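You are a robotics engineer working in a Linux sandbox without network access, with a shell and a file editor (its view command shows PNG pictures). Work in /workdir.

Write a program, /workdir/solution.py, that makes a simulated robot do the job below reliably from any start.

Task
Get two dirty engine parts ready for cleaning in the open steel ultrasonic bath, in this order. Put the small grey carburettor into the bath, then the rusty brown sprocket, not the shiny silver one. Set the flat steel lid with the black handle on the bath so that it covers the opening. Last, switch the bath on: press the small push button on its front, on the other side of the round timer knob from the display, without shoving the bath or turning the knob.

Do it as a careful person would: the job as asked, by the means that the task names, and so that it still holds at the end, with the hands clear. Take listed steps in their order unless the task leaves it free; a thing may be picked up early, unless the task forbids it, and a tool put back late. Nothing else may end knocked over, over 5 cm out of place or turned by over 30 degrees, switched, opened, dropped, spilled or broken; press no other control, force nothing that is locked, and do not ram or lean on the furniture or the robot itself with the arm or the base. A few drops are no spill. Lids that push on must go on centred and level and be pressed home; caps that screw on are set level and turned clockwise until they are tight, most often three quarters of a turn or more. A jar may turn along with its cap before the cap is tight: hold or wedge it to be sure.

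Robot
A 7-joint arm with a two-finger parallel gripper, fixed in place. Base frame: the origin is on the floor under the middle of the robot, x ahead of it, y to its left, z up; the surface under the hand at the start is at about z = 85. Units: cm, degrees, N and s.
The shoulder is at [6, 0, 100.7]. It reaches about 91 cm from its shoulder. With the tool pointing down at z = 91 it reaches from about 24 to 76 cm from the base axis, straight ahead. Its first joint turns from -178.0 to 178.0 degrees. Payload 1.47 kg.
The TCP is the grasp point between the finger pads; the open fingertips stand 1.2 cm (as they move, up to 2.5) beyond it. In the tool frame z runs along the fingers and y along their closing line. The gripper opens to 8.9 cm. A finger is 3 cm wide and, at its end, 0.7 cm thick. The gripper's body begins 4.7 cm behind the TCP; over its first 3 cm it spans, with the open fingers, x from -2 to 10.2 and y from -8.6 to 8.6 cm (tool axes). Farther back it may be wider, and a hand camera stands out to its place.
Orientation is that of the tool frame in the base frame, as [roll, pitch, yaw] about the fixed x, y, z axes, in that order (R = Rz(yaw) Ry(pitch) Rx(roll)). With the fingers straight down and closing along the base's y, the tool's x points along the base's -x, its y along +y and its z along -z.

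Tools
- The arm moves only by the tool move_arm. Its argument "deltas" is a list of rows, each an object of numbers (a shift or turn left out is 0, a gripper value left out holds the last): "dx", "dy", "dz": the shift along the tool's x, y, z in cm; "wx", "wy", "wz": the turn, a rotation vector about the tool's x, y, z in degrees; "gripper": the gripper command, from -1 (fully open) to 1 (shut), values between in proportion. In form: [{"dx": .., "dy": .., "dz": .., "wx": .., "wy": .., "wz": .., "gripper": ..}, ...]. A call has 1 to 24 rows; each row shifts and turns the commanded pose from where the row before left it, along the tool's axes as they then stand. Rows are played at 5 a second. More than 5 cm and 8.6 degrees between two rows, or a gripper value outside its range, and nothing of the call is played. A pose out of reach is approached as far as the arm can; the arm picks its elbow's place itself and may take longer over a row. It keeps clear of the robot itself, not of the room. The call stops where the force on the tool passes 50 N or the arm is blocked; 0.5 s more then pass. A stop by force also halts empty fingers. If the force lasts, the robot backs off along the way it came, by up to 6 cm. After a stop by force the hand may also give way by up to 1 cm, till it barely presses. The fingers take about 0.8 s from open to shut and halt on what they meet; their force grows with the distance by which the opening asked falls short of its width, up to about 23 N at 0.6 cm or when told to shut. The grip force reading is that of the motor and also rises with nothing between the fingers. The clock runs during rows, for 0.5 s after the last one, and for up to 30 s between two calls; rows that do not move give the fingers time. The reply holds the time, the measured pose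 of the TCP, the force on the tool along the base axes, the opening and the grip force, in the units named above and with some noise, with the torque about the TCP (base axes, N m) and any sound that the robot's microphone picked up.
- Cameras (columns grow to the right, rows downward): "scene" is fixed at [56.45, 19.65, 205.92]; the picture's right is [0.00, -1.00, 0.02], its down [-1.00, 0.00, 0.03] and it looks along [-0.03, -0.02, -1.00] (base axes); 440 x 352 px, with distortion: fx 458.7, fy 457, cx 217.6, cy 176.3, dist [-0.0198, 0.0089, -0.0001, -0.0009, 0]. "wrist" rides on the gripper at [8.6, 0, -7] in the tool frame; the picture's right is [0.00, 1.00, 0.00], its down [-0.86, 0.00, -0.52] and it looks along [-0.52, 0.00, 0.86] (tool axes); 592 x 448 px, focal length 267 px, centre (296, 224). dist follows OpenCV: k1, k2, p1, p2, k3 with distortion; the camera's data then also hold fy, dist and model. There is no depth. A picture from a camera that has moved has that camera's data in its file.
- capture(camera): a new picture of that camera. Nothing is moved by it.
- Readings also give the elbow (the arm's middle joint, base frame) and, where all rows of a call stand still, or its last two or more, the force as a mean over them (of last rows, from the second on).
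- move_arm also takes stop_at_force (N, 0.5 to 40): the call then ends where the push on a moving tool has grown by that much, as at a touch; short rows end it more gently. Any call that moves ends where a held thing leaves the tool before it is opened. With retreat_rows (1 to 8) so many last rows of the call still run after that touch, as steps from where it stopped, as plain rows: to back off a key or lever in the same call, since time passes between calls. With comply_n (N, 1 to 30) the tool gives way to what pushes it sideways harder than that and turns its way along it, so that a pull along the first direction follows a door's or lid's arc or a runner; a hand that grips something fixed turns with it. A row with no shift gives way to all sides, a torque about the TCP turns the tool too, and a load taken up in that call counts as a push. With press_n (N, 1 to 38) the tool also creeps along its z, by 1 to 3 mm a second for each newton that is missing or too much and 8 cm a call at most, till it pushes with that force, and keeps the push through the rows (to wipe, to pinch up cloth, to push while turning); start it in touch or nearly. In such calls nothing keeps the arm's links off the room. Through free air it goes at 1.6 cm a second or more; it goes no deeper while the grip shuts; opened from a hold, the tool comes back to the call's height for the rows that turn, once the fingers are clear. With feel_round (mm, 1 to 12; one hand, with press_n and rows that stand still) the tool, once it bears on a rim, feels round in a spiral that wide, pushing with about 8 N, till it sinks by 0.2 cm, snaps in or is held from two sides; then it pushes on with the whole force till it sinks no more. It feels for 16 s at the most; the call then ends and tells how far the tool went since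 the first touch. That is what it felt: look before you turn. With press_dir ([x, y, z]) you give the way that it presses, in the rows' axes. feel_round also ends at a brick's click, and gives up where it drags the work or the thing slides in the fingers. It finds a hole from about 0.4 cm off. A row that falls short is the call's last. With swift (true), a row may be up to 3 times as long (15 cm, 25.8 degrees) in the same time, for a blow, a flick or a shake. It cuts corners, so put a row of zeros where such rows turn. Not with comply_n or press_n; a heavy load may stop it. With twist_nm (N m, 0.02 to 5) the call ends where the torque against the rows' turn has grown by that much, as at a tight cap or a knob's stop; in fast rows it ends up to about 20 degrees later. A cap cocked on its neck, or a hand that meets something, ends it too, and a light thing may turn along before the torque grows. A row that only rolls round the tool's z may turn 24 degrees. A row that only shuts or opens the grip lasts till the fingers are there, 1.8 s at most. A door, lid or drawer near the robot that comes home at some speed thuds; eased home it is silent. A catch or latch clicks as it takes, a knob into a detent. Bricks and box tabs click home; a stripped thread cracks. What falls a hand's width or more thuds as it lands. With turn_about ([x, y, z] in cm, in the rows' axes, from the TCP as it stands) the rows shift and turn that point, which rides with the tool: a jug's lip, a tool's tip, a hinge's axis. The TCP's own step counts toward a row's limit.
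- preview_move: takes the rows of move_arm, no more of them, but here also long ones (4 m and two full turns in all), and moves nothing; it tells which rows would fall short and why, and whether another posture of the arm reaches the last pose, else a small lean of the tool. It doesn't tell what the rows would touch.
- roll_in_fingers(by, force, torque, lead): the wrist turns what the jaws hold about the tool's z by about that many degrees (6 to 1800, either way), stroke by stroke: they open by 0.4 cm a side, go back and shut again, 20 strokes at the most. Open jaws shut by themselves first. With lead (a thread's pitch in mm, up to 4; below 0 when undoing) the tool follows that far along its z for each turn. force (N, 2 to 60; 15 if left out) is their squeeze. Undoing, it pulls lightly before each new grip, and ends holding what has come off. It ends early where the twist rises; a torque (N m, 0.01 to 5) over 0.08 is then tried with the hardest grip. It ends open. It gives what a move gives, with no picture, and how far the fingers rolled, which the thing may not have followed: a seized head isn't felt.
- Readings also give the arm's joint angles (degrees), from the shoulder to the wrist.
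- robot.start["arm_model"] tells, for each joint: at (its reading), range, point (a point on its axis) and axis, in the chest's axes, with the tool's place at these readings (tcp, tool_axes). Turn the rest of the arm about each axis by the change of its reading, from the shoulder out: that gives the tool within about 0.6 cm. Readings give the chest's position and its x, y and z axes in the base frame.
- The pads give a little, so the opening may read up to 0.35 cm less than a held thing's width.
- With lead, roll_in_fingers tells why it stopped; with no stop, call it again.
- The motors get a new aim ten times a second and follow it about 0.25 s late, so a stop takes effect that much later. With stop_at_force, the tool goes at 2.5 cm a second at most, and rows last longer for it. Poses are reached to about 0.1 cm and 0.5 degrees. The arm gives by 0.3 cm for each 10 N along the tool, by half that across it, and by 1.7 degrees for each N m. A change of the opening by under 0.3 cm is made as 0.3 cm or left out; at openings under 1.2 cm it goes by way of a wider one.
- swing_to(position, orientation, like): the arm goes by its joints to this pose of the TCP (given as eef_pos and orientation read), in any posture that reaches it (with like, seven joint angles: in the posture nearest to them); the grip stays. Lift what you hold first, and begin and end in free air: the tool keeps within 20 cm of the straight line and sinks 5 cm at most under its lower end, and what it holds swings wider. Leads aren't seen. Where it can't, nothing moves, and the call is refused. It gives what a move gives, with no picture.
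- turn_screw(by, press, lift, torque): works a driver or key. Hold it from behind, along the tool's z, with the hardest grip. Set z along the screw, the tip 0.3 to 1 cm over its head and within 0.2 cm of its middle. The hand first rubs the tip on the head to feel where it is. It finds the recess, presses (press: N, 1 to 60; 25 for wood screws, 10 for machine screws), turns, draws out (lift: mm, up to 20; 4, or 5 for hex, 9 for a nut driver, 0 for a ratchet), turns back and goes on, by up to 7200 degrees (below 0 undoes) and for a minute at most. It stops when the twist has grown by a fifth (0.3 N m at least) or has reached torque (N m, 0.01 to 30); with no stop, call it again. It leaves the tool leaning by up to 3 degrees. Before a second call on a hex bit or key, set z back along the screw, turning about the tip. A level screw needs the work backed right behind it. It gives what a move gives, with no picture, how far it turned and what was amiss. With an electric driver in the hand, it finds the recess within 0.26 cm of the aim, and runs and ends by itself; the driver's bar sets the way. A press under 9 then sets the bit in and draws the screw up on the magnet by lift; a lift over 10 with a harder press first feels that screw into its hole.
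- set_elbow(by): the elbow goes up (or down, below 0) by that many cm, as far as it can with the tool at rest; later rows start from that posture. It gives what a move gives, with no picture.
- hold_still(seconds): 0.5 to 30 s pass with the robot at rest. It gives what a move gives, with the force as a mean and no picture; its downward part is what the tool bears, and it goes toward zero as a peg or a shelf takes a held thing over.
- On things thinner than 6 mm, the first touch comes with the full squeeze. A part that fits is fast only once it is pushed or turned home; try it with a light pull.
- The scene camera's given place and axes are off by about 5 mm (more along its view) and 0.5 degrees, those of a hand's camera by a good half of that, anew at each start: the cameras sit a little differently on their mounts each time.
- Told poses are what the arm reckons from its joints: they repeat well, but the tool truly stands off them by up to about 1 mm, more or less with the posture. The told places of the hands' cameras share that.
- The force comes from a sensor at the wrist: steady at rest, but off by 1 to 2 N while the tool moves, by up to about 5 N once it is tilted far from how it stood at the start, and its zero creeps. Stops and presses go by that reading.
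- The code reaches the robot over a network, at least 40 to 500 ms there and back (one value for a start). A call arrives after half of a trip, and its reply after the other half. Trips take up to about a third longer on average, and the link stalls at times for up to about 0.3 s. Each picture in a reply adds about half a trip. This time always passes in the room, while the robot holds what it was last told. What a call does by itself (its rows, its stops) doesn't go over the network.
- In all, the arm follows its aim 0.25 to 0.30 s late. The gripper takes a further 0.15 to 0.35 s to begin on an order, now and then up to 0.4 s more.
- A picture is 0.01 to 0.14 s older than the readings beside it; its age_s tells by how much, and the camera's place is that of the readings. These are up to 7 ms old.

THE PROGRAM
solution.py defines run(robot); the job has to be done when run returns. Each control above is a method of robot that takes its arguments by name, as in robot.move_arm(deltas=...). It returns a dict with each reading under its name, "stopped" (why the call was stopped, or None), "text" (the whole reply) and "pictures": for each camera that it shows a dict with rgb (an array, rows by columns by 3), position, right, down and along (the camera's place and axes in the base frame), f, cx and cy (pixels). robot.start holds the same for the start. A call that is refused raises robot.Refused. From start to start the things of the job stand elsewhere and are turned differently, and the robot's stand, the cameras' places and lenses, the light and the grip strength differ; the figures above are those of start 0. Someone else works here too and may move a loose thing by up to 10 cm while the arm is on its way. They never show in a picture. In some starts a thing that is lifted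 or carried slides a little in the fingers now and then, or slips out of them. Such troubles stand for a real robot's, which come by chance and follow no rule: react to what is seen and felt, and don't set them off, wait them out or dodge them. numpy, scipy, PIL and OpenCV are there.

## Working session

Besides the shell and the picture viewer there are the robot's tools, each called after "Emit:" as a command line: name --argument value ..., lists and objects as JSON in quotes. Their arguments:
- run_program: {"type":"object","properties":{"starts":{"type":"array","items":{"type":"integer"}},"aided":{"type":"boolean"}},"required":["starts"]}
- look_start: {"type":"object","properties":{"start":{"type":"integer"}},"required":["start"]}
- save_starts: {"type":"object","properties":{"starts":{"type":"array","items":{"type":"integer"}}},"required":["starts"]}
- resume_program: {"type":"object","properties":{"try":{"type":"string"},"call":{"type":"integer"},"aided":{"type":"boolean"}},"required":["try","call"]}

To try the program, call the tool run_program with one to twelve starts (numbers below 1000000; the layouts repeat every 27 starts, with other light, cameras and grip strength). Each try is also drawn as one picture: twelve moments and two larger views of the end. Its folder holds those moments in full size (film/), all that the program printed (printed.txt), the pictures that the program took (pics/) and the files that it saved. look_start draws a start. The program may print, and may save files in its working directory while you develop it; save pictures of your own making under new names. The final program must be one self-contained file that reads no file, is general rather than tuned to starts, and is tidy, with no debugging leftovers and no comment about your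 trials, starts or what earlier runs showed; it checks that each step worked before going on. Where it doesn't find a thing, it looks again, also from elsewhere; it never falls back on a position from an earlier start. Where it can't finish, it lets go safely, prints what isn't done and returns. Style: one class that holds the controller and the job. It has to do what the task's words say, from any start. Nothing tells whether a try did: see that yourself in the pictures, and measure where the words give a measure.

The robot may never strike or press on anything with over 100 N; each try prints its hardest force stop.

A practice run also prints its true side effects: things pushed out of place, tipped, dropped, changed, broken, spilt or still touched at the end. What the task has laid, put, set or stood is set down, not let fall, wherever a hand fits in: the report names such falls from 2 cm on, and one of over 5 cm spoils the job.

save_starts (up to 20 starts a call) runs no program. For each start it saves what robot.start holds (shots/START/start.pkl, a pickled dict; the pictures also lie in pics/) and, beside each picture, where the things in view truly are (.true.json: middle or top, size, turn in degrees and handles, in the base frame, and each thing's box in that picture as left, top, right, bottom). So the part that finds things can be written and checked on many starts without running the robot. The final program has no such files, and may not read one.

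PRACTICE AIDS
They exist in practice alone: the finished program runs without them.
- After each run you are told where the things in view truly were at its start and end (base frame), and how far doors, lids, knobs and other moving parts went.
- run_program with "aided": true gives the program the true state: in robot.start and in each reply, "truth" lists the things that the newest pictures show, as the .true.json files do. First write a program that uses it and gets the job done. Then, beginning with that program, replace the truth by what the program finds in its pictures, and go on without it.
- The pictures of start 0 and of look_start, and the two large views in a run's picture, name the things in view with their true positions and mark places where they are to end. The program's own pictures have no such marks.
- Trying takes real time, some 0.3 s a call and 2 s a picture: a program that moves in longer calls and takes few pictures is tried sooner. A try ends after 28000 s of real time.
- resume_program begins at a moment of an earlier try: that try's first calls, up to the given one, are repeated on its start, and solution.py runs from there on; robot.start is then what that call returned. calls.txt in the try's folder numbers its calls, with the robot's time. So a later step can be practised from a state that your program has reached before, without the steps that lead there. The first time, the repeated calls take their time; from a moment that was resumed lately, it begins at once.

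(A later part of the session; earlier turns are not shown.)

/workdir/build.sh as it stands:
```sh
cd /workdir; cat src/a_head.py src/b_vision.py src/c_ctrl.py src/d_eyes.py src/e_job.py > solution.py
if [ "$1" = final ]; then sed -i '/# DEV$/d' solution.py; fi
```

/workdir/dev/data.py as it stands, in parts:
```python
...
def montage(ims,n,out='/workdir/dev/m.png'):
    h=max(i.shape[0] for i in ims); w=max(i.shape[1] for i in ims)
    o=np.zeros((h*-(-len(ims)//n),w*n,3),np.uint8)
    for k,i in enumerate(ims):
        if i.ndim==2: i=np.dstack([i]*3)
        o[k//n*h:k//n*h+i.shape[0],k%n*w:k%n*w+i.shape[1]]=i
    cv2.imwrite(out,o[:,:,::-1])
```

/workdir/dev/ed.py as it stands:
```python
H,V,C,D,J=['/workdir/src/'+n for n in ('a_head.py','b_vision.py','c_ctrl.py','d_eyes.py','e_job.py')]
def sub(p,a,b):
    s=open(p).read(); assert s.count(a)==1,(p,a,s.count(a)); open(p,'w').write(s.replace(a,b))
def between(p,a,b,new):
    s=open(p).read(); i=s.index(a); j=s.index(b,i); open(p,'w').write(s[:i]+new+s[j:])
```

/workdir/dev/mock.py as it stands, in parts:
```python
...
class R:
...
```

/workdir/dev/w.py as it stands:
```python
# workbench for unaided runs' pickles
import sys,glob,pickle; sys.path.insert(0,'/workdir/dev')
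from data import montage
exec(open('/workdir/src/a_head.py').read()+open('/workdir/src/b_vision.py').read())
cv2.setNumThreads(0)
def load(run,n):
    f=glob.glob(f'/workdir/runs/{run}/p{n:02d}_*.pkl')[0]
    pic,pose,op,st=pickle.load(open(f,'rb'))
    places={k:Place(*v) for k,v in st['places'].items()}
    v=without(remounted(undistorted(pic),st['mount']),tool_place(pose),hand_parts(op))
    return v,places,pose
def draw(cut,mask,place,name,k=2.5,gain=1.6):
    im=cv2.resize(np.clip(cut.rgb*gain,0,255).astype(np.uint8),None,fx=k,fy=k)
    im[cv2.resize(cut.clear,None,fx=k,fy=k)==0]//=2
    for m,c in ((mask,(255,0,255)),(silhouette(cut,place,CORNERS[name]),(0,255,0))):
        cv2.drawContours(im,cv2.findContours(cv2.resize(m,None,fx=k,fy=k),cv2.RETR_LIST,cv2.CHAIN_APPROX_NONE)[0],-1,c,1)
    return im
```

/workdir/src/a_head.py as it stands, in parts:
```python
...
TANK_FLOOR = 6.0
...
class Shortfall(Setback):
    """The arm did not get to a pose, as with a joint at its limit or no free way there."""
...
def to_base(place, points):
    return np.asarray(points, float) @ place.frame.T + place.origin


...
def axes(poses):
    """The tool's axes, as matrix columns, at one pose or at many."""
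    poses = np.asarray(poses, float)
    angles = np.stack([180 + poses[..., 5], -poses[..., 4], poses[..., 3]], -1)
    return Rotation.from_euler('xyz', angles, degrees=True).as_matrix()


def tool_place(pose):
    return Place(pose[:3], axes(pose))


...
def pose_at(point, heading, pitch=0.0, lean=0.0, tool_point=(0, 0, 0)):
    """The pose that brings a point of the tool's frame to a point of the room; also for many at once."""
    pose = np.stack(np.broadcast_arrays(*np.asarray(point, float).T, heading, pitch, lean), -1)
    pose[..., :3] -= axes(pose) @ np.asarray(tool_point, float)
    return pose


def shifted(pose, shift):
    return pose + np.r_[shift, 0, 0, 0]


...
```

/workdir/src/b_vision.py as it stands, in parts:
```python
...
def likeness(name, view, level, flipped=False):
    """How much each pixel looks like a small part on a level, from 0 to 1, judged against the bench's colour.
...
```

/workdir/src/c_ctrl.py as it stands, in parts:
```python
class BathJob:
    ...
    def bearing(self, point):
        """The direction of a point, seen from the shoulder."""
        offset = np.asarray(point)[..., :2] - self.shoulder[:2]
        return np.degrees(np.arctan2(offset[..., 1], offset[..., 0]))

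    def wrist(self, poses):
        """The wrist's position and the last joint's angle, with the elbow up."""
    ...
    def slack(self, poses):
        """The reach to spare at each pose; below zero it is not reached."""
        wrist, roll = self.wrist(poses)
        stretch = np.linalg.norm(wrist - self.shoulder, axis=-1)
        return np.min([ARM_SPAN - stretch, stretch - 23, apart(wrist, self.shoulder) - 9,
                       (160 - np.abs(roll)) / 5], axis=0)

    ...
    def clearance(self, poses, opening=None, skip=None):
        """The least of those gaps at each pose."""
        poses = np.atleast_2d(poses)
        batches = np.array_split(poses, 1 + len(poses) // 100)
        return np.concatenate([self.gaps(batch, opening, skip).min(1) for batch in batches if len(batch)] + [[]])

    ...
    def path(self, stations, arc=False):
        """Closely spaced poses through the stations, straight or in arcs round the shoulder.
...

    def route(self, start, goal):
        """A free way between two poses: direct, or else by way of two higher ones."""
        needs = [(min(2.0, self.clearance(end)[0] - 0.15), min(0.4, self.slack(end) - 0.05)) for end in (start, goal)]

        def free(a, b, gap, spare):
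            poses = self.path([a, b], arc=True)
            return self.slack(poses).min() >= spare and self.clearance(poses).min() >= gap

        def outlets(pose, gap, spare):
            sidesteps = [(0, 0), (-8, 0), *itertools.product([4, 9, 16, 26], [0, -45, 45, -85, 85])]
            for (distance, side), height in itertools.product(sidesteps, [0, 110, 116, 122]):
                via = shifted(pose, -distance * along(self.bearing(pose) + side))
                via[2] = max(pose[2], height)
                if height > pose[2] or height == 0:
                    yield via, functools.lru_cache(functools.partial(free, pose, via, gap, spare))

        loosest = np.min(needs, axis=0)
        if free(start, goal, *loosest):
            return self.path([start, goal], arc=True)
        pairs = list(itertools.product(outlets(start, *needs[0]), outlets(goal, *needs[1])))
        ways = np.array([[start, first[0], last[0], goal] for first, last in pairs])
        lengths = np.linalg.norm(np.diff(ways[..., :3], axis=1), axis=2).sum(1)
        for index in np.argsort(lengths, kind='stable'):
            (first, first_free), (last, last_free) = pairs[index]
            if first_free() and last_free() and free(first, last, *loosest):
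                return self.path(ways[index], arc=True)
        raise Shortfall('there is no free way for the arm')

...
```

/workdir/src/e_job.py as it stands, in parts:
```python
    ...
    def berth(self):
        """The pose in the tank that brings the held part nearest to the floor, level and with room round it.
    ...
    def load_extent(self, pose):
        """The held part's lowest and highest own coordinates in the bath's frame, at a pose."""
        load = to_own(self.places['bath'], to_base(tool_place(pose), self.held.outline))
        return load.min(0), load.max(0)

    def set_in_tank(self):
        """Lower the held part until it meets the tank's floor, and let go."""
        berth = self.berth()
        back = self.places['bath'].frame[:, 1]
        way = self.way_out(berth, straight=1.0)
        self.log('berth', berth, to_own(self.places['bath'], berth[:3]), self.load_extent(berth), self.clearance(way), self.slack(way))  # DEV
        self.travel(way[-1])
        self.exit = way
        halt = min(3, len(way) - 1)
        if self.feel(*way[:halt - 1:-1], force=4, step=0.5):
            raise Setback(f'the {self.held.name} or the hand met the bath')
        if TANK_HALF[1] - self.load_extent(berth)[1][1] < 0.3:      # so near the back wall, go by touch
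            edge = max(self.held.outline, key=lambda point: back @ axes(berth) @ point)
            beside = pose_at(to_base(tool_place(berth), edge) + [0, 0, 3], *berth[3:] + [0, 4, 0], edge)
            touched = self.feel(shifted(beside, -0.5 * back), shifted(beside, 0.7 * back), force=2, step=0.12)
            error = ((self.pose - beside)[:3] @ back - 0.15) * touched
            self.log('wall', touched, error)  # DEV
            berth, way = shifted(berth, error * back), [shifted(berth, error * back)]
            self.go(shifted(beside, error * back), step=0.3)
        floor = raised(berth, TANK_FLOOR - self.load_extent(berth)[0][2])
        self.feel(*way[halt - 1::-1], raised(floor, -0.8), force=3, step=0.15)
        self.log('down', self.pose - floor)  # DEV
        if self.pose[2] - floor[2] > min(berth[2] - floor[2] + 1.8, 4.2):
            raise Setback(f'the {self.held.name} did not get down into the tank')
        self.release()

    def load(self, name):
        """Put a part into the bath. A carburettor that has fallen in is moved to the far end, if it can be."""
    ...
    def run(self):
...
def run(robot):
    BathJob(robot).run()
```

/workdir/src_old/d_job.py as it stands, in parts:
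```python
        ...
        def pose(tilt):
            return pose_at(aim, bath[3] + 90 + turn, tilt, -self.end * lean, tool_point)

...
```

```bash
cd /workdir/dev; cat > m4.py <<'E'
from mock import *
np.set_printoptions(precision=1,suppress=True,linewidth=200)
class Stop(Exception): pass
class K(J):
    def route(s,a,b):
        try: return super().route(a,b)
        except Shortfall:
            print('start',a,s.bearing(a).round(),s.slack(a).round(1),s.wrist(a)[1].round(),s.clearance(a),'goal',b,s.slack(b).round(1),s.clearance(b))
            for h in (0,116):
                a2=a.copy(); b2=b.copy(); a2[2]=max(a[2],h); b2[2]=max(b[2],h)
                P=s.path([a2,b2],arc=True)[::4]; print(s.slack(P),s.wrist(P)[1].round(),s.clearance(P),sep='\n')
            raise Stop
for n,mode in ((3,4),(6,4),(2,1),(15,1),(24,1)):
    r=R(n,mode); j=K(r); j.lines=[]; r.job=j
    try: j.run()
    except Stop: pass
E
OPENBLAS_NUM_THREADS=1 python3 m4.py
```

```text
start [ 56.1 -25.6  98.5 -30.   26.  -12. ] -27.0 19.6 10.0 [4.7] goal [ 65.2 -42.  108.5 -33.   22.5   4.5] 2.0 [2.1]
[19.6 17.  11.7  6.2]
[10.  5.  1. -2.]
[ 4.7 -0.1 -1.1 -1.3]
[12.8  8.7  4.3 -0.4]
[ 5.  3.  0. -3.]
[8.4 5.5 5.1 5.7]
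start [ 31.2  53.2  98.6 150.   22.  -12. ] 65.0 14.7 -86.0 [2.7] goal [ 38.5  68.6 108.6  45.   28.5   4.5] 1.7 [2.1]
[14.7 13.3 11.7  9.9  8.   6.   3.6]
[-86. -71. -55. -40. -24.  -8.   8.]
[ 2.7  0.1 -1.4 -1.2 -1.4 -1.1  0.6]
[ 6.1  5.4  4.6  3.6  2.5  1.2 -0.3]
[-80. -66. -52. -37. -23.  -8.   7.]
[6.8 5.6 5.3 5.2 5.3 5.2 5.4]
start [ 36.3 -39.4  98.2 165.   12.  -12. ] -52.0 3.2 144.0 [7.4] goal [ 63.9 -42.4 108.4 -33.   21.   14. ] 1.7 [2.2]
[3.2 6.2 7.2 7.  7.4 7.9 8.3 8.3 7.4 5.6 2.6]
[144. 129. 114. 100.  85.  72.  57.  43.  28.  12.  -3.]
[ 7.4  5.6  2.8  2.1  1.9 -0.5 -1.4 -1.4 -1.4 -0.2  1.8]
[ 0.3 -0.9 -1.2 -0.8  0.1  1.1  2.1  2.6  2.3  1.1 -1.2]
[145. 127. 111.  96.  82.  68.  55.  41.  27.  13.  -2.]
[14.4 12.4 10.5  8.9  7.5  6.7  6.2  6.1  6.2  6.5  7.2]
start [ 57.5  -1.4  99.4 105.   18.    0. ] -2.0 10.8 -106.0 [8.2] goal [ 81.4  15.3 109.5  12.   31.5   4.5] 1.6 [2.3]
[10.8 10.3  8.5  7.1  5.8  4.1  1.6]
[-106.  -89.  -72.  -55.  -38.  -21.   -3.]
[ 8.2  4.9  3.2 -0.1 -1.4 -1.3  2.3]
[ 3.6  2.4  1.7  1.3  1.   0.2 -1.3]
[-101.  -83.  -67.  -52.  -36.  -19.   -2.]
[15.1 11.2  7.7  5.4  5.2  4.8  5.5]
start [ 58.7   6.5  98.8 -48.   14.   12. ] 7.0 19.9 54.0 [8.3] goal [ 79.9   8.9 108.9 -15.   22.5  14. ] 1.7 [2.3]
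[19.9 16.9 12.   6.9  1.7]
[54. 45. 36. 27. 18.]
[ 8.3  3.4 -1.4 -1.2  2.3]
[11.8  8.6  5.2  1.4]
[53. 44. 35. 26.]
[11.5  8.   5.8  5.4]
```

```bash
cd /workdir/dev; python3 - <<'E'
from ed import *
sub(C,'def route(self, start, goal):','def route(self, start, goal, margin=2.0):')
sub(C,'needs = [(min(2.0, self.clearance(end)[0] - 0.15)','needs = [(min(margin, self.clearance(end)[0] - 0.15)')
sub(C,'[0, 110, 116, 122]','[0, 110, 113, 116, 122]')
sub(C,"        raise Shortfall('there is no free way for the arm')","        if margin > 1:\n            return self.route(start, goal, 0.9)\n        raise Shortfall('there is no free way for the arm')")
sub(J,"""        if self.pose[2] - floor[2] > min(berth[2] - floor[2] + 1.8, 4.2):""","""        low, high = self.load_extent(self.pose)
        settling = np.clip((high - low)[2] / 2 - (3.0 if self.held.name == 'carburettor' else 0.3), 0, None)
        if self.pose[2] - berth[2] > 1.8 or low[2] - TANK_FLOOR + settling > 4.7:""")
E
cd ..; sh build.sh; export OPENBLAS_NUM_THREADS=1; python3 dev/mock.py 4 3 6 24 2| cut -c1-250;  python3 dev/mock.py 1 2 15 24 23 | cut -c1-250; python3 dev/mock.py 0 11 15 16 24
```

```text
3 14s 112 |gc w1.7 p38 h4.8|x-6.3 y-0.9 p22 l7 c0.46/0.85 n7|fall-0.1|gs w6.1 p0 h0.5|x3.0 y1.4 p14 l-7 c0.20/0.40 n11|fall0.2|gl w0.9 p20 h1.1
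6 13s 111 |gc w1.5 p34 h4.8|x-5.9 y-0.9 p22 l7 c0.47/0.80 n7|fall-0.1|gs w6.1 p0 h0.5|x2.3 y3.0 p21 l0 c0.15/0.15 n11|gl w0.9 p26 h1.0
24 17s 149 |gc w1.7 p14 h4.5|x-5.2 y-0.0 p14 l0 c0.50/1.10 n9|fall-0.1|gs w6.1 p0 h0.5|x3.0 y3.0 p20 l-7 c0.11/0.12 n11|fall3.2|the sprocket did not get down into the tank|x4.6 y3.0 p21 l-14 c0.15/0.15 n11|gl w0.9 p24 h1.0
2 72s 296 |gc w3.6 p12 h1.2|x-3.1 y1.9 p12 l0 c0.04/0.10 n10|fall3.6|the carburettor did not get down into the tank|gc w3.6 p12 h0.2|gc w3.6 p12 h0.1|et down into the tank:
2 18s 116 |gc w4.8 p24 h4.5|x-6.1 y-1.2 p12 l14 c0.50/1.00 n8|fall-0.1|gs w6.1 p0 h0.5|x2.3 y1.4 p12 l0 c0.29/0.62 n11|fall0.4|gl w0.9 p20 h1.1
15 29s 107 |gc w5.2 p18 h5.7|x-6.8 y-0.9 p22 l7 c0.50/0.90 n8|fall-0.1|gs w6.1 p0 h0.5|x2.3 y3.1 p24 l0 c0.06/0.14 n10|fall1.4|gl w0.9 p28 h1.0
24 20s 110 |gc w4.6 p26 h5.0|x-6.8 y0.0 p14 l14 c0.50/0.91 n8|fall-0.1|gs w6.1 p0 h0.5|x2.3 y3.0 p20 l0 c0.15/0.14 n11|gl w0.9 p24 h1.0
23 80s 252 |gc w4.3 p12 h2.9|x6.6 y1.4 p12 l-7 c0.15/0.15 n8|fall4.5|the carburettor did not get down into the tank|gc w4.3 p12 h1.9|gc w4.3 p12 h0.9|gc w4.3 p12 h0.2|gc w4.3 p12 h0.1|et down into the tank:
11 15s 107 |gc w2.8 p18 h4.9|x-6.6 y-0.9 p20 l7 c0.41/0.89 n8|fall-0.1|gs w6.1 p0 h0.5|x2.3 y3.1 p24 l0 c0.06/0.14 n10|fall1.4|gl w0.9 p28 h1.0
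15 14s 109 |gc w2.8 p18 h4.9|x-6.9 y-1.1 p18 l14 c0.50/0.92 n8|fall-0.1|gs w6.1 p0 h0.5|x2.3 y3.1 p24 l0 c0.06/0.14 n10|fall1.4|gl w0.9 p28 h1.0
16 14s 107 |gc w2.9 p22 h4.9|x-6.9 y-1.1 p20 l14 c0.50/0.92 n8|fall-0.1|gs w6.1 p0 h0.5|x1.5 y3.0 p22 l7 c0.07/0.14 n10|fall0.7|gl w0.9 p27 h1.0
24 10s 112 |gc w2.8 p14 h4.9|x-6.8 y-0.9 p15 l7 c0.48/0.90 n8|fall-0.1|gs w6.1 p0 h0.5|x2.3 y3.0 p20 l0 c0.15/0.14 n11|gl w0.9 p24 h1.0
```

```bash
cd /workdir/dev; cat > m5.py <<'E'
from mock import *
np.set_printoptions(precision=2,suppress=True,linewidth=200)
class Stop(Exception): pass
class K(J):
    def log(s,*a):
        if a[0]=='berth' and s.held.name==s.want:
            berth=a[1]; back=s.places['bath'].frame[:,1]; print('way',a[4])
            edge=max(s.held.outline,key=lambda point: back @ axes(berth) @ point)
            for h in (1.5,3):
              for dp in (0,2,4,6):
                b=pose_at(to_base(tool_place(berth), edge) + [0, 0, h], *berth[3:] + [0, dp, 0], edge)
                P=np.array([shifted(b,k*back) for k in (-.5,0,.15)])
                print(h,dp,s.clearance(P),s.slack(P),s.clearance(s.path([b,berth])))
        if a[0] in('wall','down') and s.held.name==s.want: print(a)
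        if a[0]=='down' and s.held.name==s.want: raise Stop
for n,mode,w in ((24,4,'sprocket'),(23,1,'carburettor'),(11,0,'sprocket'),(6,0,'sprocket')):
    r=R(n,mode); j=K(r); j.want=w; j.lines=[]; r.job=j
    try: j.run()
    except Stop: pass
E
OPENBLAS_NUM_THREADS=1 python3 m5.py; grep -h '^wall\|^down\|^berth' ../runs/031_start{120,123,124,127}/log.txt | cut -c1-260
```

```text
way [0.11 0.12 0.43 0.92 1.57 2.07 2.57 3.18 3.5  3.71 4.06]
1.5 0 [ 0.07  0.12 -0.03] [0.74 0.25 0.11] [0.12 0.12 0.11]
1.5 2 [-0.2   0.13 -0.02] [1.61 1.13 0.98] [0.13 0.11]
1.5 4 [-0.45 -0.13 -0.02] [2.46 1.98 1.83] [-0.13 -0.03  0.11]
1.5 6 [-0.76 -0.38 -0.38] [3.29 2.81 2.66] [-0.38 -0.17  0.11]
3 0 [ 0.61  0.12 -0.03] [ 0.34 -0.13 -0.28] [0.12 0.12 0.12 0.11]
3 2 [ 0.28  0.13 -0.02] [1.23 0.75 0.6 ] [0.13 0.12 0.11]
3 4 [-0.02  0.13 -0.02] [2.09 1.61 1.46] [0.13 0.12 0.11]
3 6 [-0.31 -0.   -0.02] [2.93 2.45 2.31] [-0.    0.    0.11]
('wall', True, np.float64(-0.7616617006092444))
('down', array([-0.06, -0.01,  3.16, -0.  ,  3.79, -0.  ]))
way [0.15 0.15 0.4  0.5  0.42 0.96 1.89 2.71]
1.5 0 [0.05 0.15 0.  ] [2.52 2.05 1.91] [0.15 0.15 0.15]
1.5 2 [-0.08  0.14  0.  ] [3.58 3.11 2.97] [0.14 0.15]
1.5 4 [-0.21  0.12 -0.  ] [4.62 4.15 4.01] [0.12 0.13 0.15]
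1.5 6 [-0.32 -0.   -0.01] [5.65 5.18 5.03] [-0.    0.13  0.15]
3 0 [0.15 0.15 0.  ] [1.97 1.51 1.37] [0.15 0.15 0.15 0.15]
3 2 [0.14 0.14 0.  ] [3.04 2.58 2.44] [0.14 0.14 0.15]
3 4 [-0.11  0.12 -0.  ] [4.09 3.63 3.49] [0.12 0.13 0.15]
3 6 [-0.32  0.1  -0.01] [5.13 4.66 4.52] [0.1  0.13 0.15]
('wall', True, np.float64(-0.649523583692731))
('down', array([-0.11, -0.07,  4.53,  0.  ,  3.75,  0.  ]))
way [0.06 0.14 0.44 1.1  1.6  2.1  2.67 3.44 4.25 4.3 ]
1.5 0 [0.11 0.15 0.  ] [ 0.32 -0.16 -0.3 ] [0.15 0.15 0.06]
1.5 2 [-0.11  0.15  0.  ] [1.17 0.69 0.54] [0.15 0.06]
1.5 4 [-0.42 -0.04 -0.04] [1.99 1.51 1.36] [-0.04  0.01  0.06]
1.5 6 [-0.72 -0.44 -0.29] [2.79 2.31 2.16] [-0.44 -0.2   0.06]
3 0 [0.65 0.15 0.  ] [-0.07 -0.55 -0.69] [0.15 0.15 0.15 0.06]
3 2 [0.65 0.15 0.  ] [0.78 0.31 0.16] [0.15 0.15 0.06]
3 4 [0.32 0.15 0.  ] [1.62 1.14 1.  ] [0.15 0.15 0.06]
3 6 [-0.08  0.15  0.  ] [2.43 1.95 1.81] [0.15 0.1  0.06]
('wall', True, np.float64(0.07816132800528522))
('down', array([0.  , 0.  , 1.39, 0.  , 0.  , 0.  ]))
way [0.15 0.15 0.55 1.01 1.74 2.35 2.92 2.73 2.38 2.85 3.76]
1.5 0 [0.45 0.15 0.  ] [0.68 0.21 0.07] [0.15 0.15 0.15]
1.5 2 [0.05 0.15 0.  ] [1.54 1.07 0.93] [0.15 0.15]
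1.5 4 [-0.24  0.09  0.  ] [2.38 1.9  1.76] [0.09 0.15 0.15]
1.5 6 [-0.5  -0.18 -0.05] [3.19 2.72 2.58] [-0.18  0.07  0.15]
3 0 [0.55 0.15 0.  ] [ 0.29 -0.17 -0.32] [0.15 0.15 0.15 0.15]
3 2 [0.55 0.15 0.  ] [1.16 0.69 0.55] [0.15 0.15 0.15]
3 4 [0.26 0.15 0.  ] [2.01 1.54 1.4 ] [0.15 0.15 0.15]
3 6 [-0.09  0.15  0.  ] [2.84 2.36 2.22] [0.15 0.15 0.15]
('wall', True, np.float64(0.08869461531320372))
('down', array([ 0.  ,  0.  , -0.07, -0.  , -0.  ,  0.  ]))
berth [ 65.49 -41.4   98.41 -45.02  12.    14.  ] [-5.96 -1.55 13.41] (array([-9.83, -4.73,  6.5 ]), array([-3.97,  2.5 , 14.5 ])) [0.47 0.92 1.48 1.84 1.98 1.98 2.06 2.06] [2.3  1.98 2.82 1.99 2.7  2.12 2.78 2.14]
down [ 0.04  0.01  1.1  -0.18  0.1   0.3 ]
berth [ 62.07 -49.58  94.44 -44.99  12.     0.  ] [2.25 1.86 9.44] (array([-0.78, -1.55,  6.5 ]), array([5.31, 4.42, 7.74])) [0.31 0.62 0.88 1.41 1.76 2.11 2.82 2.68 2.33 2.69 3.52] [0.3  0.26 0.79 1.95 1.85 1.7  1.83 1.9  1.64 2.33 1.66]
down [ 0.03 -0.04  0.33 -0.11  0.2   0.  ]
berth [80.68 17.   99.18  0.1  18.   14.  ] [-6.17 -1.47 14.18] (array([-9.83, -4.73,  6.5 ]), array([-3.96,  2.49, 15.44])) [0.5  0.92 1.42 1.92 1.92 2.07 1.96 2.47] [0.85 0.55 1.37 1.69 2.37 1.83 1.71 2.31]
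down [-0.04  0.11 -0.01 -0.2  -0.2   0.  ]
berth [85.1   9.11 96.23  0.16 24.    7.  ] [ 1.76  2.98 11.23] (array([-1.51,  0.27,  7.7 ]), array([ 4.54,  5.85, 10.27])) [0.12 0.15 0.59 1.1  1.6  2.1  2.29 3.03 4.26 4.95] [0.47 0.23 0.33 1.59 1.62 1.61 2.31 1.78 1.67 2.29]
wall True -0.05
down [-0.04 -0.02  2.44  0.34  0.7  -0.3 ]
berth [80.61 11.87 99.22 11.95 21.    7.  ] [-6.04 -1.47 14.22] (array([-9.84, -4.84,  6.5 ]), array([-3.85,  2.83, 15.34])) [0.38 0.91 1.56 1.9  2.02 2.02 2.39 2.72] [1.94 1.63 2.09 1.64 2.36 1.8  2.46 1.85]
down [ 0.08 -0.07  0.02  0.15 -0.1   0.2 ]
berth [85.09  3.53 95.38 -0.06 22.5   0.  ] [ 2.31  3.03 10.38] (array([-0.78,  0.22,  6.9 ]), array([5.31, 5.85, 9.18])) [0.08 0.14 0.44 1.08 1.58 2.08 2.58 3.37 3.64 3.98] [0.31 0.28 0.38 1.67 1.72 1.72 1.68 1.61 2.29 1.69]
berth [85.05  4.02 95.6  -0.09 22.5   7.  ] [ 1.8   2.95 10.6 ] (array([-1.51,  0.2 ,  7.1 ]), array([4.54, 5.85, 9.52])) [0.11 0.15 0.54 1.09 1.59 2.09 2.06 2.67 3.96 4.63] [0.36 0.12 0.22 1.5  1.54 1.54 2.26 1.73 1.63 2.27]
berth [76.06 16.49 99.12 11.86 12.    7.  ] [-5.57 -1.18 14.12] (array([-9.87, -4.96,  6.5 ]), array([-3.26,  3.19, 15.35])) [0.5  0.88 1.5  1.92 1.92 1.92 2.24 2.19] [1.71 1.38 1.81 2.66 2.07 1.54 2.22 1.99]
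down [-0.02  0.01  0.17  0.04  0.   -0.1 ]
berth [79.07  9.33 94.5  -0.12 12.    0.  ] [1.53 1.87 9.5 ] (array([-1.54, -1.54,  6.7 ]), array([4.56, 4.41, 7.95])) [0.37 0.72 0.92 1.97 1.96 2.54 2.61 2.11 2.27 2.64 3.64] [1.39 1.13 1.17 1.95 1.93 1.87 1.77 1.63 2.33 1.68 2.32]
down [ 0.   -0.01  0.3   0.02  0.1   0.  ]
```

```bash
cd /workdir/dev; python3 - <<'E'
from ed import *
sub(J,"*berth[3:] + [0, 4, 0], edge)","*berth[3:] + [0, 2.5, 0], edge)")
sub(J,"error = ((self.pose - beside)[:3] @ back - 0.15) * touched","error = max((self.pose - beside)[:3] @ back - 0.15, -0.35) * touched")
E
cd ..; sh build.sh; cat dev/lg.sh
```

```text
# condensed log: dev/lg.sh RUNFOLDER
grep -v -E '^(play|opening|swing|spot)' runs/$1/log.txt | sed 's/np.float64//g; s/array//g' | cut -c1-${2:-170}
```

Emit:
run_program --starts '[119,122,125,128,129,130]'

```text
start 119: the program ran to its end; ended at 266 s after 91 calls; force stops 0; side effects: none; picture: runs/032_start119/film.png
truly, at the start (base frame, cm): carburettor middle [62.8, 4.6, 89.3], turned 108.0 degrees; ultrasonic bath middle [82.2, 11.0, 94.0], turned -90.0 degrees; worn drive sprocket middle [47.7, 19.6, 85.3], turned 93.0 degrees; bath lid middle [60.9, 48.5, 86.6], turned 102.0 degrees
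truly, at the end (base frame, cm): ultrasonic bath middle [82.2, 11.0, 94.0], turned -90.0 degrees; bath lid middle [82.2, 10.8, 104.6], turned 89.0 degrees; ultrasonic bath timer knob middle [72.6, 7.6, 88.2], turned to 0.0 degrees (shut 0.0, open 270.0); microfibre cloth middle [62.8, -19.0, 85.3], its own corners [[51.4, -7.2, 85.3], [50.9, -29.6, 85.3], [73.5, -30.3, 85.5], [74.0, -7.9, 85.4]], 100% lying open
truly, parts that move: ultrasonic bath timer knob turns from 0 (shut) to 270 (open) degrees: 0 at the start, 0 to 0 on the way, 0 at the end; ultrasonic bath power button slides from 0 (shut) to 2 (open) mm: -0 at the start, -0 to -0 on the way, -0 at the end
171.9 the lid is no longer where it was

start 122: the program ran to its end; ended at 255 s after 88 calls; force stops 0; side effects: none; picture: runs/032_start122/film.png
truly, at the start (base frame, cm): carburettor middle [51.1, 37.5, 89.3], turned -51.0 degrees; ultrasonic bath middle [63.2, 46.3, 94.0], turned -48.0 degrees; worn drive sprocket middle [40.2, 18.4, 85.3], turned 66.0 degrees; bath lid middle [28.6, 42.9, 86.6], turned -53.0 degrees
truly, at the end (base frame, cm): ultrasonic bath middle [63.1, 46.3, 94.0], turned -47.0 degrees; bath lid middle [63.2, 46.4, 104.6], turned 132.0 degrees; ultrasonic bath timer knob middle [58.3, 37.3, 88.2], turned to 0.0 degrees (shut 0.0, open 270.0)
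truly, parts that move: ultrasonic bath timer knob turns from 0 (shut) to 270 (open) degrees: 0 at the start, 0 to 0 on the way, 0 at the end; ultrasonic bath power button slides from 0 (shut) to 2 (open) mm: -0 at the start, -0 to -0 on the way, -0 at the end
228.8 the lamp has not come on

start 125: the program ran to its end; ended at 278 s after 86 calls; force stops 0; side effects: none; picture: runs/032_start125/film.png
truly, at the start (base frame, cm): carburettor middle [35.7, 24.3, 89.3], turned 101.0 degrees; ultrasonic bath middle [77.2, 11.0, 94.0], turned -90.0 degrees; worn drive sprocket middle [61.6, 7.9, 85.3], turned -53.0 degrees; bath lid middle [48.2, 48.8, 86.6], turned -16.0 degrees; ultrasonic bath power button middle [68.2, 1.5, 87.6], slid to -0.0 (shut 0.0, open 0.2)
truly, at the end (base frame, cm): ultrasonic bath middle [77.2, 11.0, 94.0], turned -90.0 degrees; bath lid middle [77.3, 11.0, 104.6], turned -90.0 degrees; ultrasonic bath timer knob middle [67.6, 7.6, 88.2], turned to 0.0 degrees (shut 0.0, open 270.0); microfibre cloth middle [57.8, -19.0, 85.3], its own corners [[46.4, -7.2, 85.3], [45.9, -29.6, 85.3], [68.5, -30.3, 85.5], [69.0, -7.9, 85.4]], 100% lying open
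truly, parts that move: ultrasonic bath power button slides from 0 (shut) to 2 (open) mm: -0 at the start, -0 to -0 on the way, -0 at the end; ultrasonic bath timer knob turns from 0 (shut) to 270 (open) degrees: 0 at the start, 0 to 0 on the way, 0 at the end
250.5 the lamp has not come on

start 128: the program ran to its end; ended at 313 s after 94 calls; force stops 0; side effects: none; picture: runs/032_start128/film.png
truly, at the start (base frame, cm): carburettor middle [35.6, 67.1, 89.3], turned -135.0 degrees; ultrasonic bath middle [53.9, 55.3, 94.0], turned -45.0 degrees; worn drive sprocket middle [36.5, 41.9, 85.3], turned 112.0 degrees; bath lid middle [14.0, 52.5, 86.6], turned 138.0 degrees; ultrasonic bath power button middle [54.2, 42.3, 87.6], slid to -0.0 (shut 0.0, open 0.2)
truly, at the end (base frame, cm): ultrasonic bath middle [53.9, 55.3, 94.0], turned -45.0 degrees; bath lid middle [53.9, 55.2, 104.6], turned -44.0 degrees; ultrasonic bath timer knob middle [49.4, 46.1, 88.2], turned to 0.0 degrees (shut 0.0, open 270.0); microfibre cloth middle [61.4, 20.4, 85.3], its own corners [[45.0, 20.6, 85.3], [60.4, 4.5, 85.3], [76.9, 20.0, 85.5], [61.5, 36.2, 85.4]], 100% lying open
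truly, parts that move: ultrasonic bath power button slides from 0 (shut) to 2 (open) mm: -0 at the start, -0 to -0 on the way, -0 at the end; ultrasonic bath timer knob turns from 0 (shut) to 270 (open) degrees: 0 at the start, 0 to 0 on the way, 0 at the end
71.9 the carburettor is no longer where it was

start 129: the program ran to its end; ended at 273 s after 80 calls; force stops 0; side effects: none; picture: runs/032_start129/film.png
truly, at the start (base frame, cm): carburettor middle [32.9, 29.8, 89.3], turned -158.0 degrees; ultrasonic bath middle [77.2, 16.0, 94.0], turned -90.0 degrees; worn drive sprocket middle [43.9, 26.3, 85.3], turned 55.0 degrees; bath lid middle [63.5, 39.0, 86.6], turned 0.0 degrees
truly, at the end (base frame, cm): ultrasonic bath middle [77.2, 16.0, 94.0], turned -90.0 degrees; bath lid middle [77.1, 15.8, 104.6], turned -90.0 degrees; ultrasonic bath timer knob middle [67.6, 12.6, 88.2], turned to 0.0 degrees (shut 0.0, open 270.0); microfibre cloth middle [57.8, -14.0, 85.3], its own corners [[46.4, -2.2, 85.3], [45.9, -24.6, 85.3], [68.5, -25.3, 85.5], [69.0, -2.9, 85.4]], 100% lying open; sponge middle [73.9, -9.0, 86.6]
truly, parts that move: ultrasonic bath timer knob turns from 0 (shut) to 270 (open) degrees: 0 at the start, 0 to 0 on the way, 0 at the end; ultrasonic bath power button slides from 0 (shut) to 2 (open) mm: -0 at the start, -0 to -0 on the way, -0 at the end

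start 130: the program ran to its end; ended at 821 s after 332 calls; force stops 0; side effects: worn drive sprocket was let fall 3 cm into its place; picture: runs/032_start130/film.png
truly, at the start (base frame, cm): carburettor middle [41.0, -8.0, 89.3], turned 175.0 degrees; ultrasonic bath middle [65.9, -43.3, 94.0], turned -135.0 degrees; worn drive sprocket middle [52.9, -34.5, 85.3], turned 103.0 degrees; bath lid middle [78.5, -1.0, 86.6], turned 52.0 degrees; ultrasonic bath power button middle [52.8, -43.6, 87.6], slid to -0.0 (shut 0.0, open 0.2)
truly, at the end (base frame, cm): ultrasonic bath middle [65.9, -43.3, 94.0], turned -135.0 degrees; worn drive sprocket middle [52.9, -34.1, 85.3], turned 103.0 degrees; bath lid middle [78.5, -1.0, 86.6], turned 52.0 degrees; microfibre cloth middle [31.0, -50.8, 85.3], its own corners [[31.2, -34.4, 85.3], [15.0, -49.8, 85.3], [30.6, -66.3, 85.5], [46.7, -50.9, 85.4]], 100% lying open; ultrasonic bath timer knob middle [56.7, -38.8, 88.2], turned to 0.0 degrees (shut 0.0, open 270.0); sponge middle [45.9, -58.6, 86.6]
truly, parts that move: ultrasonic bath power button slides from 0 (shut) to 2 (open) mm: -0 at the start, -0 to -0 on the way, -0 at the end; ultrasonic bath timer knob turns from 0 (shut) to 270 (open) degrees: 0 at the start, 0 to 0 on the way, 0 at the end
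51.8 the carburettor slipped out of the fingers
131.2 the carburettor or the hand met the bath
138.5 the carburettor slipped out of the fingers
206.3 the carburettor slipped out of the fingers
290.0 the carburettor slipped out of the fingers
433.2 the sprocket slipped out of the fingers
518.8 the sprocket is not to be seen
583.7 the sprocket is not to be seen
643.3 the sprocket is not to be seen
694.1 the sprocket is not to be seen
758.2 the sprocket is not to be seen
816.1 the sprocket is not to be seen
Not done, as the sprocket is not to be seen: put the sprocket into the bath; set the lid on the bath; switch the bath on
```

```bash
cd /workdir; sh dev/lg.sh 032_start130 190 | head -120
```

```text
pic 1 look_from_find
bath 1.0 [ 0.35 -0.46  0.2 ]
FOUND bath [ 65.86 -43.3   85.  ] -135.08 0.0
tank carburettor []
pic 2 look_from_find
part carburettor 0.66 [41.03 -8.   88.85] 0.0
pic 3 look_from_measure_part
part carburettor 0.73 [41.03 -8.01 88.85] 0.0
FOUND carburettor [41.03 -8.01 88.85] 175.0 0.0
grasp carburettor Grasp(merit=(13.69890241738224), pose=([40.54, -8.01, 92.59, -0.09, 12.  ,  0.  ]), width=(2.799494743347168), opening=(4.699494743347168)) 13.7
pic 4 confirm_take
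confirm carburettor 0.76 [-0.14  0.    0.  ]
pic 5 confirm_take
confirm carburettor 0.83 [0.   0.14 0.  ]
berth [ 68.87 -37.94  98.5  -45.09  13.5   14.  ] [-5.92 -1.67 13.5 ] (([-9.83, -4.73,  6.5 ]), ([-3.96,  2.5 , 14.5 ])) [0.5  0.92 1.38 1.82 2.05 2.05 2.12 2.38] [2.35 2.03 2.32 1.92 2.63 2
SETBACK the carburettor slipped out of the fingers
pic 6 look_from_check_bath
tank carburettor []
pic 7 look_from_find
pic 8 look_from_find
part carburettor 0.67 [45.97  0.35 87.54] 111.77
pic 9 look_from_measure_part
part carburettor 0.7 [46.03  0.52 87.53] 111.44
pic 10 look_from_measure_part
part carburettor 0.72 [46.    0.46 87.54] 111.79
FOUND carburettor [46.    0.46 87.54] 159.63 111.79
grasp carburettor Grasp(merit=(0.043716029598646955), pose=([ 43.96,   2.86,  91.93, 284.89,  12.  ,   0.  ]), width=(1.6992911100387573), opening=(3.5992911100387572)) 0.04
pic 11 confirm_take
confirm carburettor 0.7 [0. 0. 0.]
pic 12 confirm_take
confirm carburettor 0.71 [0. 0. 0.]
berth [ 67.03 -38.73  98.49 -45.11  12.     0.  ] [-4.05 -2.38 13.49] (([-9.29, -3.56,  6.5 ]), ([-1.23,  5.09, 12.46])) [0.37 0.8  1.27 1.26 1.37 1.57 1.48 1.82 2.49] [1.49 1.16 1.28 1.35 2
SETBACK the carburettor or the hand met the bath
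SETBACK the carburettor slipped out of the fingers
pic 13 look_from_check_bath
tank carburettor []
pic 14 look_from_find
pic 15 look_from_find
part carburettor 0.77 [51.99  7.64 87.94] 120.75
pic 16 look_from_measure_part
part carburettor 0.76 [52.31  7.62 87.42] 109.3
pic 17 look_from_measure_part
part carburettor 0.76 [52.4   7.59 87.51] 107.02
FOUND carburettor [52.4   7.59 87.51] 39.24 107.02
grasp carburettor Grasp(merit=(-5.745371791140736), pose=([ 54.71,   9.19,  92.19, 299.87,  12.  , -24.  ]), width=(1.6766746044158936), opening=(3.5766746044158935)) -5.75
pic 18 confirm_take
confirm carburettor 0.91 [0.14 0.   0.  ]
pic 19 confirm_take
confirm carburettor 0.8 [ 0.   -0.14  0.  ]
SETBACK the carburettor slipped out of the fingers
pic 20 look_from_check_bath
tank carburettor []
pic 21 look_from_find
part carburettor 0.73 [54.99 10.61 88.69] 94.72
pic 22 look_from_measure_part
part carburettor 0.72 [54.97 10.75 88.57] 90.53
pic 23 look_from_measure_part
part carburettor 0.72 [54.93 10.68 88.59] 90.93
FOUND carburettor [54.93 10.68 88.59] 103.87 90.93
grasp carburettor Grasp(merit=(1.0600682844173956), pose=([ 56.99,   9.44,  91.67, 149.88,  12.  ,   0.  ]), width=(4.731879234313965), opening=(6.631879234313965)) 1.06
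pic 24 confirm_take
confirm carburettor 0.78 [-0.14  0.14  0.  ]
pic 25 confirm_take
confirm carburettor 0.75 [-0.14  0.14  0.  ]
berth [ 67.64 -38.67  98.31 -45.12  12.     7.  ] [-4.55 -2.02 13.31] (([-7.56, -3.63,  6.5 ]), ([-1.55,  5.11, 14.13])) [0.47 0.83 1.27 1.51 1.4  1.53 1.78 1.86 2.31] [1.75 1.43 1.57 1.37 2
SETBACK the carburettor slipped out of the fingers
pic 26 look_from_check_bath
tank carburettor []
pic 27 look_from_find
pic 28 look_from_find
part carburettor 0.53 [67.66  0.84 88.43] 115.13
pic 29 look_from_measure_part
part carburettor 0.62 [67.72  0.82 88.45] 116.97
pic 30 look_from_measure_part
part carburettor 0.64 [67.65  0.81 88.43] 115.04
FOUND carburettor [67.65  0.81 88.43] 145.38 115.04
grasp carburettor Grasp(merit=(10.704190564467552), pose=([ 67.42,   0.99,  91.9 , 134.9 ,  12.  ,   0.  ]), width=(4.623525142669678), opening=(6.523525142669678)) 10.7
pic 31 confirm_take
confirm carburettor 0.68 [0.   0.29 0.  ]
pic 32 confirm_take
confirm carburettor 0.78 [0.   0.43 0.  ]
berth [ 69.02 -39.32  98.44 -33.1   18.     7.  ] [-5.05 -0.59 13.44] (([-9.12, -4.78,  6.5 ]), ([-2.76,  2.64, 13.91])) [0.5  1.09 1.87 1.87 1.87 1.87 1.87 1.82 2.23] [2.36 2.05 2.58 2.07 1
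down [ 0.08 -0.04  0.31  0.    0.3   0.2 ]
pic 33 look_from_check_bath
tank carburettor [(0.48, [70.5, -40.0, 94.8])]
IN TANK carburettor 0.82 [ 69.65 -38.87  94.44] [-5.83 -0.44  9.44] 128.68
pic 34 look_from_find
bath 1.0 [-0.06  0.02 -0.02]
FOUND bath [ 65.86 -43.26  85.  ] -135.1 0.0
tank sprocket []
pic 35 look_from_find
part sprocket 0.52 [ 52.86 -34.5   85.  ] 0.0
FOUND sprocket [ 52.86 -34.5   85.  ] 12.0 0.0
grasp sprocket Grasp(merit=(5.19744644165039), pose=([ 52.6 , -33.69,  87.56, 107.65,   0.  ,   0.  ]), width=6.1, opening=7.8) 5.2
pic 36 confirm_take
confirm sprocket 0.6 [0.   0.14 0.  ]
pic 37 confirm_take
confirm sprocket 0.6 [0. 0. 0.]
SETBACK the sprocket slipped out of the fingers
pic 38 look_from_check_bath
tank sprocket []
pic 39 look_from_find
pic 40 look_from_find
pic 41 look_from_find
pic 42 look_from_find
part sprocket 0.18 [67.21  3.64 85.  ] 0.0
pic 43 look_from_find
part sprocket 0.14 [52.07  5.79 85.  ] 0.0
pic 44 look_from_outlooks
pic 45 look_from_outlooks
pic 46 look_from_outlooks
pic 47 look_from_outlooks
pic 48 look_from_outlooks
pic 49 look_from_outlooks
pic 50 look_from_outlooks
pic 51 look_from_find
pic 52 look_from_outlooks
pic 53 look_from_find
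pic 54 look_from_find
pic 55 look_from_find
```

View /workdir/runs/032_start130/film.png

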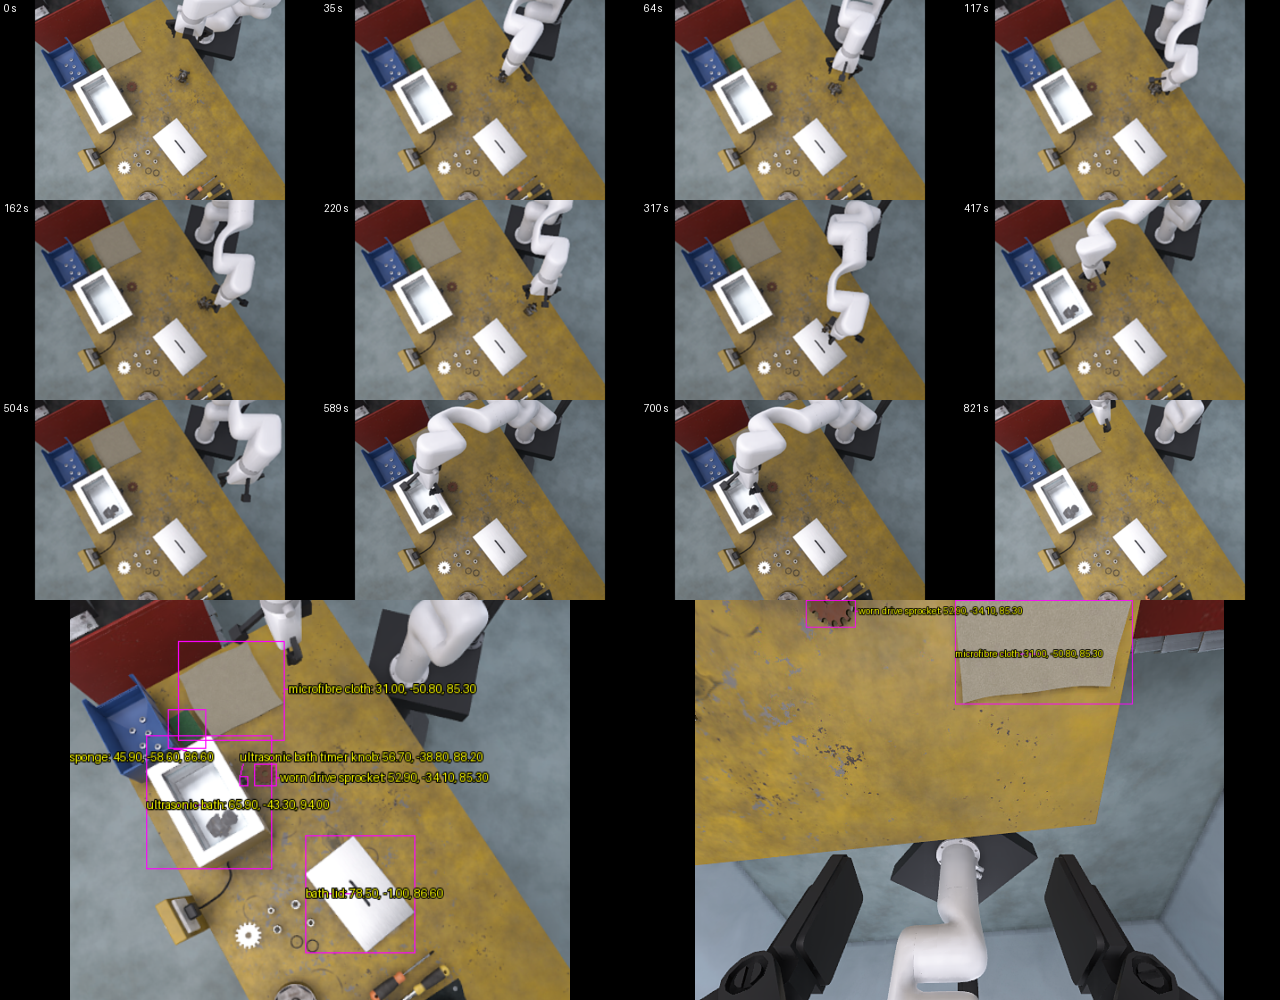

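```bash
cd /workdir; grep -A2 -E '^pic (39|40|41) ' runs/032_start130/log.txt | cut -c1-200; sed -n '/^pic 12 /,/^pic 13 /p;/^pic 19 /,/^pic 20 /p;/^pic 25 /,/^pic 26 /p' runs/032_start130/log.txt | cut -c1-230; cd dev; python3 - <<'E'
from e5 import *
ims=[load('032_start130',n)[0].rgb for n in (12,19,25,39)]
v=load('032_start130',39)[0]
ims+=[(255*likeness('sprocket',v,85,f)).astype(np.uint8) for f in (0,1)]
montage(ims,3)
E
```

```text
pic 39 look_from_find
spot sprocket [(0.51, [78.0, -21.0, 85.0]), (0.5, [43.0, -13.5, 85.0]), (0.34, [55.0, -13.0, 85.0]), (0.31, [69.5, -26.0, 85.0])]
play [ 74.13 -19.87 104.52 -16.25  20.     0.  ] -> [ 74.15 -19.77 104.64 -16.2   20.1    0.2 ] [0.0, 0.4, -0.1] 8.9 [-11.  33.  -9.  65.   6.  62.  -3.]   449.2
pic 40 look_from_find
spot sprocket [(0.46, [86.5, -50.0, 85.0]), (0.25, [67.5, -18.0, 85.0]), (0.24, [54.0, -16.5, 85.0]), (0.16, [48.0, -11.0, 85.0])]
play [ 39.21 -12.12 104.52 -20.02  20.     0.  ] -> [ 39.15 -12.26 104.48 -19.8   20.2    0.  ] [0.4, 0.2, 0.0] 8.9 [-10. -42.  -8. 146.  -8.  56.   6.]   453.1
pic 41 look_from_find
spot sprocket [(0.51, [67.0, 4.5, 85.0]), (0.49, [51.5, 5.0, 85.0]), (0.27, [45.5, -5.0, 85.0]), (0.22, [36.0, -42.5, 85.0])]
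play [ 62.98   4.2  104.52   4.24  20.     0.  ] -> [ 63.04   4.16 104.46   3.8   19.6    0.  ] [0.4, 0.1, -0.1] 8.9 [  5.   3.  -1. 107.  -0.  50.   0.]   457.0
pic 12 confirm_take
confirm carburettor 0.71 [0. 0. 0.]
opening 0.3 1.57 22.8 [-0.5, 0.6, 1.3] [ 43.96   2.88  91.99 -74.9   12.     0.  ]
play [ 43.85   3.28  98.45 -74.9   12.     0.  ] -> [ 43.86   3.24  98.39 -74.9   11.9    0.  ] [-0.3, 0.4, -2.3] 1.57 [  1. -19.   9. 134. -10.  64.  89.]   121.4
berth [ 67.03 -38.73  98.49 -45.11  12.     0.  ] [-4.05 -2.38 13.49] (array([-9.29, -3.56,  6.5 ]), array([-1.23,  5.09, 12.46])) [0.37 0.8  1.27 1.26 1.37 1.57 1.48 1.82 2.49] [1.49 1.16 1.28 1.35 2.07 1.83 2.49 1.82 2.43]
play [ 65.53 -38.73 109.99 -45.11  21.     5.  ] -> [ 65.45 -38.75 110.13 -45.4   21.3    5.3 ] [-0.5, 0.3, -2.2] 1.47 [-28.  34.  -9.  57.   7.  68.   8.]   129.4
play [ 66.03 -38.73 102.49 -45.11  12.     5.  ] -> [ 65.47 -38.73 108.91 -45.3   18.3    5.2 ] [-0.1, 0.7, -2.2] 1.47 [-29.  37.  -9.  52.   7.  73.   8.] stopped in row 5: the force on the tool changed by as much a  131.2
SETBACK the carburettor or the hand met the bath
play [ 65.53 -38.73 109.99 -45.11  21.     5.  ] -> [ 65.53 -38.66 110.09 -44.7   20.5    4.6 ] [-0.1, 0.5, -2.5] 1.44 [-28.  35.  -9.  54.   7.  71.   8.]   133.3
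play [ 43.85   3.28  98.45 -74.9   12.     0.  ] -> [ 43.9    3.23  98.36 -75.    12.     0.1 ] [-0.2, 0.7, 0.4] 0.19 [  3. -19.   8. 134. -10.  64.  90.] stopped in row 22: the held thing left the tool; the command  138.5
SETBACK the carburettor slipped out of the fingers
play [ 59.84 -39.97 117.41 -36.7   19.6   -0.3 ] -> [ 59.86 -40.04 117.46 -36.8   19.6   -0.1 ] [-0.2, 0.9, 0.5] 0.19 [-31.  33. -12.  44.   7.  84.  -2.]   142.5
opening 8.9 8.9 0.0 [-0.2, 0.7, 0.4] [ 59.87 -40.   117.42 -36.8   19.6   -0.2 ]
pic 13 look_from_check_bath
pic 19 confirm_take
confirm carburettor 0.8 [ 0.   -0.14  0.  ]
opening 0.28 1.57 23.2 [-0.8, 1.5, 0.5] [ 54.61   9.23  92.25 -60.3   12.3  -24.  ]
play [ 55.12   9.97  98.54 -60.3   12.3  -24.  ] -> [ 55.25   9.93  97.69 -60.2   12.2  -24.1 ] [-0.5, 1.0, 0.3] 0.32 [ 17.  24.   2.  83. -16.  95.  84.] stopped in row 7: the held thing left the tool; the commande  206.3
SETBACK the carburettor slipped out of the fingers
play [ 55.12   9.97  98.54 -60.3   12.3  -24.  ] -> [ 55.06   9.99  98.58 -60.3   12.3  -23.8 ] [-1.0, 1.1, 0.5] 0.32 [ 17.  23.   2.  83. -16.  96.  84.]   208.3
play [ 59.84 -39.97 117.41 -36.7   19.6   -0.3 ] -> [ 59.88 -39.98 117.43 -36.7   19.5   -0.3 ] [-0.2, 0.6, 0.9] 0.32 [-33.  33.  -7.  44.   4.  84.  -1.]   212.5
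opening 8.9 8.9 0.1 [-0.5, 0.4, 0.3] [ 59.87 -39.96 117.4  -36.7   19.5   -0.4 ]
pic 20 look_from_check_bath
pic 25 confirm_take
confirm carburettor 0.75 [-0.14  0.14  0.  ]
opening 3.33 4.67 22.8 [0.3, 0.5, 0.5] [ 56.94   9.44  91.67 149.7   11.9    0.2 ]
play [ 57.3    9.24  98.13 149.7   11.9    0.2 ] -> [ 57.34   9.26  98.06 149.7   11.9    0.2 ] [-0.1, 0.4, -2.9] 4.67 [  -3.   18.   12.   91.    4.   81. -142.]   285.4
berth [ 67.64 -38.67  98.31 -45.12  12.     7.  ] [-4.55 -2.02 13.31] (array([-7.56, -3.63,  6.5 ]), array([-1.55,  5.11, 14.13])) [0.47 0.83 1.27 1.51 1.4  1.53 1.78 1.86 2.31] [1.75 1.43 1.57 1.37 2.46 1.86 2.52 1.86 1.78]
play [ 63.05 -17.89 111.33  63.35  14.6    4.32] -> [ 58.4    3.78 102.23 149.8   12.     0.2 ] [0.0, 0.6, -0.8] 3.36 [  -7.   19.   10.   83.    3.   89. -147.] stopped in row 4: the held thing left the tool; the commande  290.0
SETBACK the carburettor slipped out of the fingers
play [ 63.41 -16.72 109.82  56.55  15.8   -0.05] -> [ 63.41 -16.73 109.78  56.7   15.7   -0.1 ] [-0.1, 0.0, 0.0] 3.36 [-18.  23.  -6.  67.  18.  87. -81.]   293.8
play [ 59.84 -39.97 117.41 -36.7   19.6   -0.3 ] -> [ 59.84 -40.03 117.39 -36.7   19.3   -0.1 ] [-0.3, 0.6, 0.3] 3.36 [-25.  34. -25.  43.  16.  86.  -5.]   297.4
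swing [ 59.84 -39.97 117.41 -36.7   19.6   -0.3 ] [ 59.81 -39.93 117.42 -36.6   19.5   -0.1 ] [-35.8, 32.3, -1.5, 44.2, 0.8, 84.0, -0.2] None
opening 8.9 8.9 0.1 [-0.4, 0.5, 0.1] [ 59.82 -39.94 117.37 -36.6   19.4   -0.1 ]
pic 26 look_from_check_bath
```

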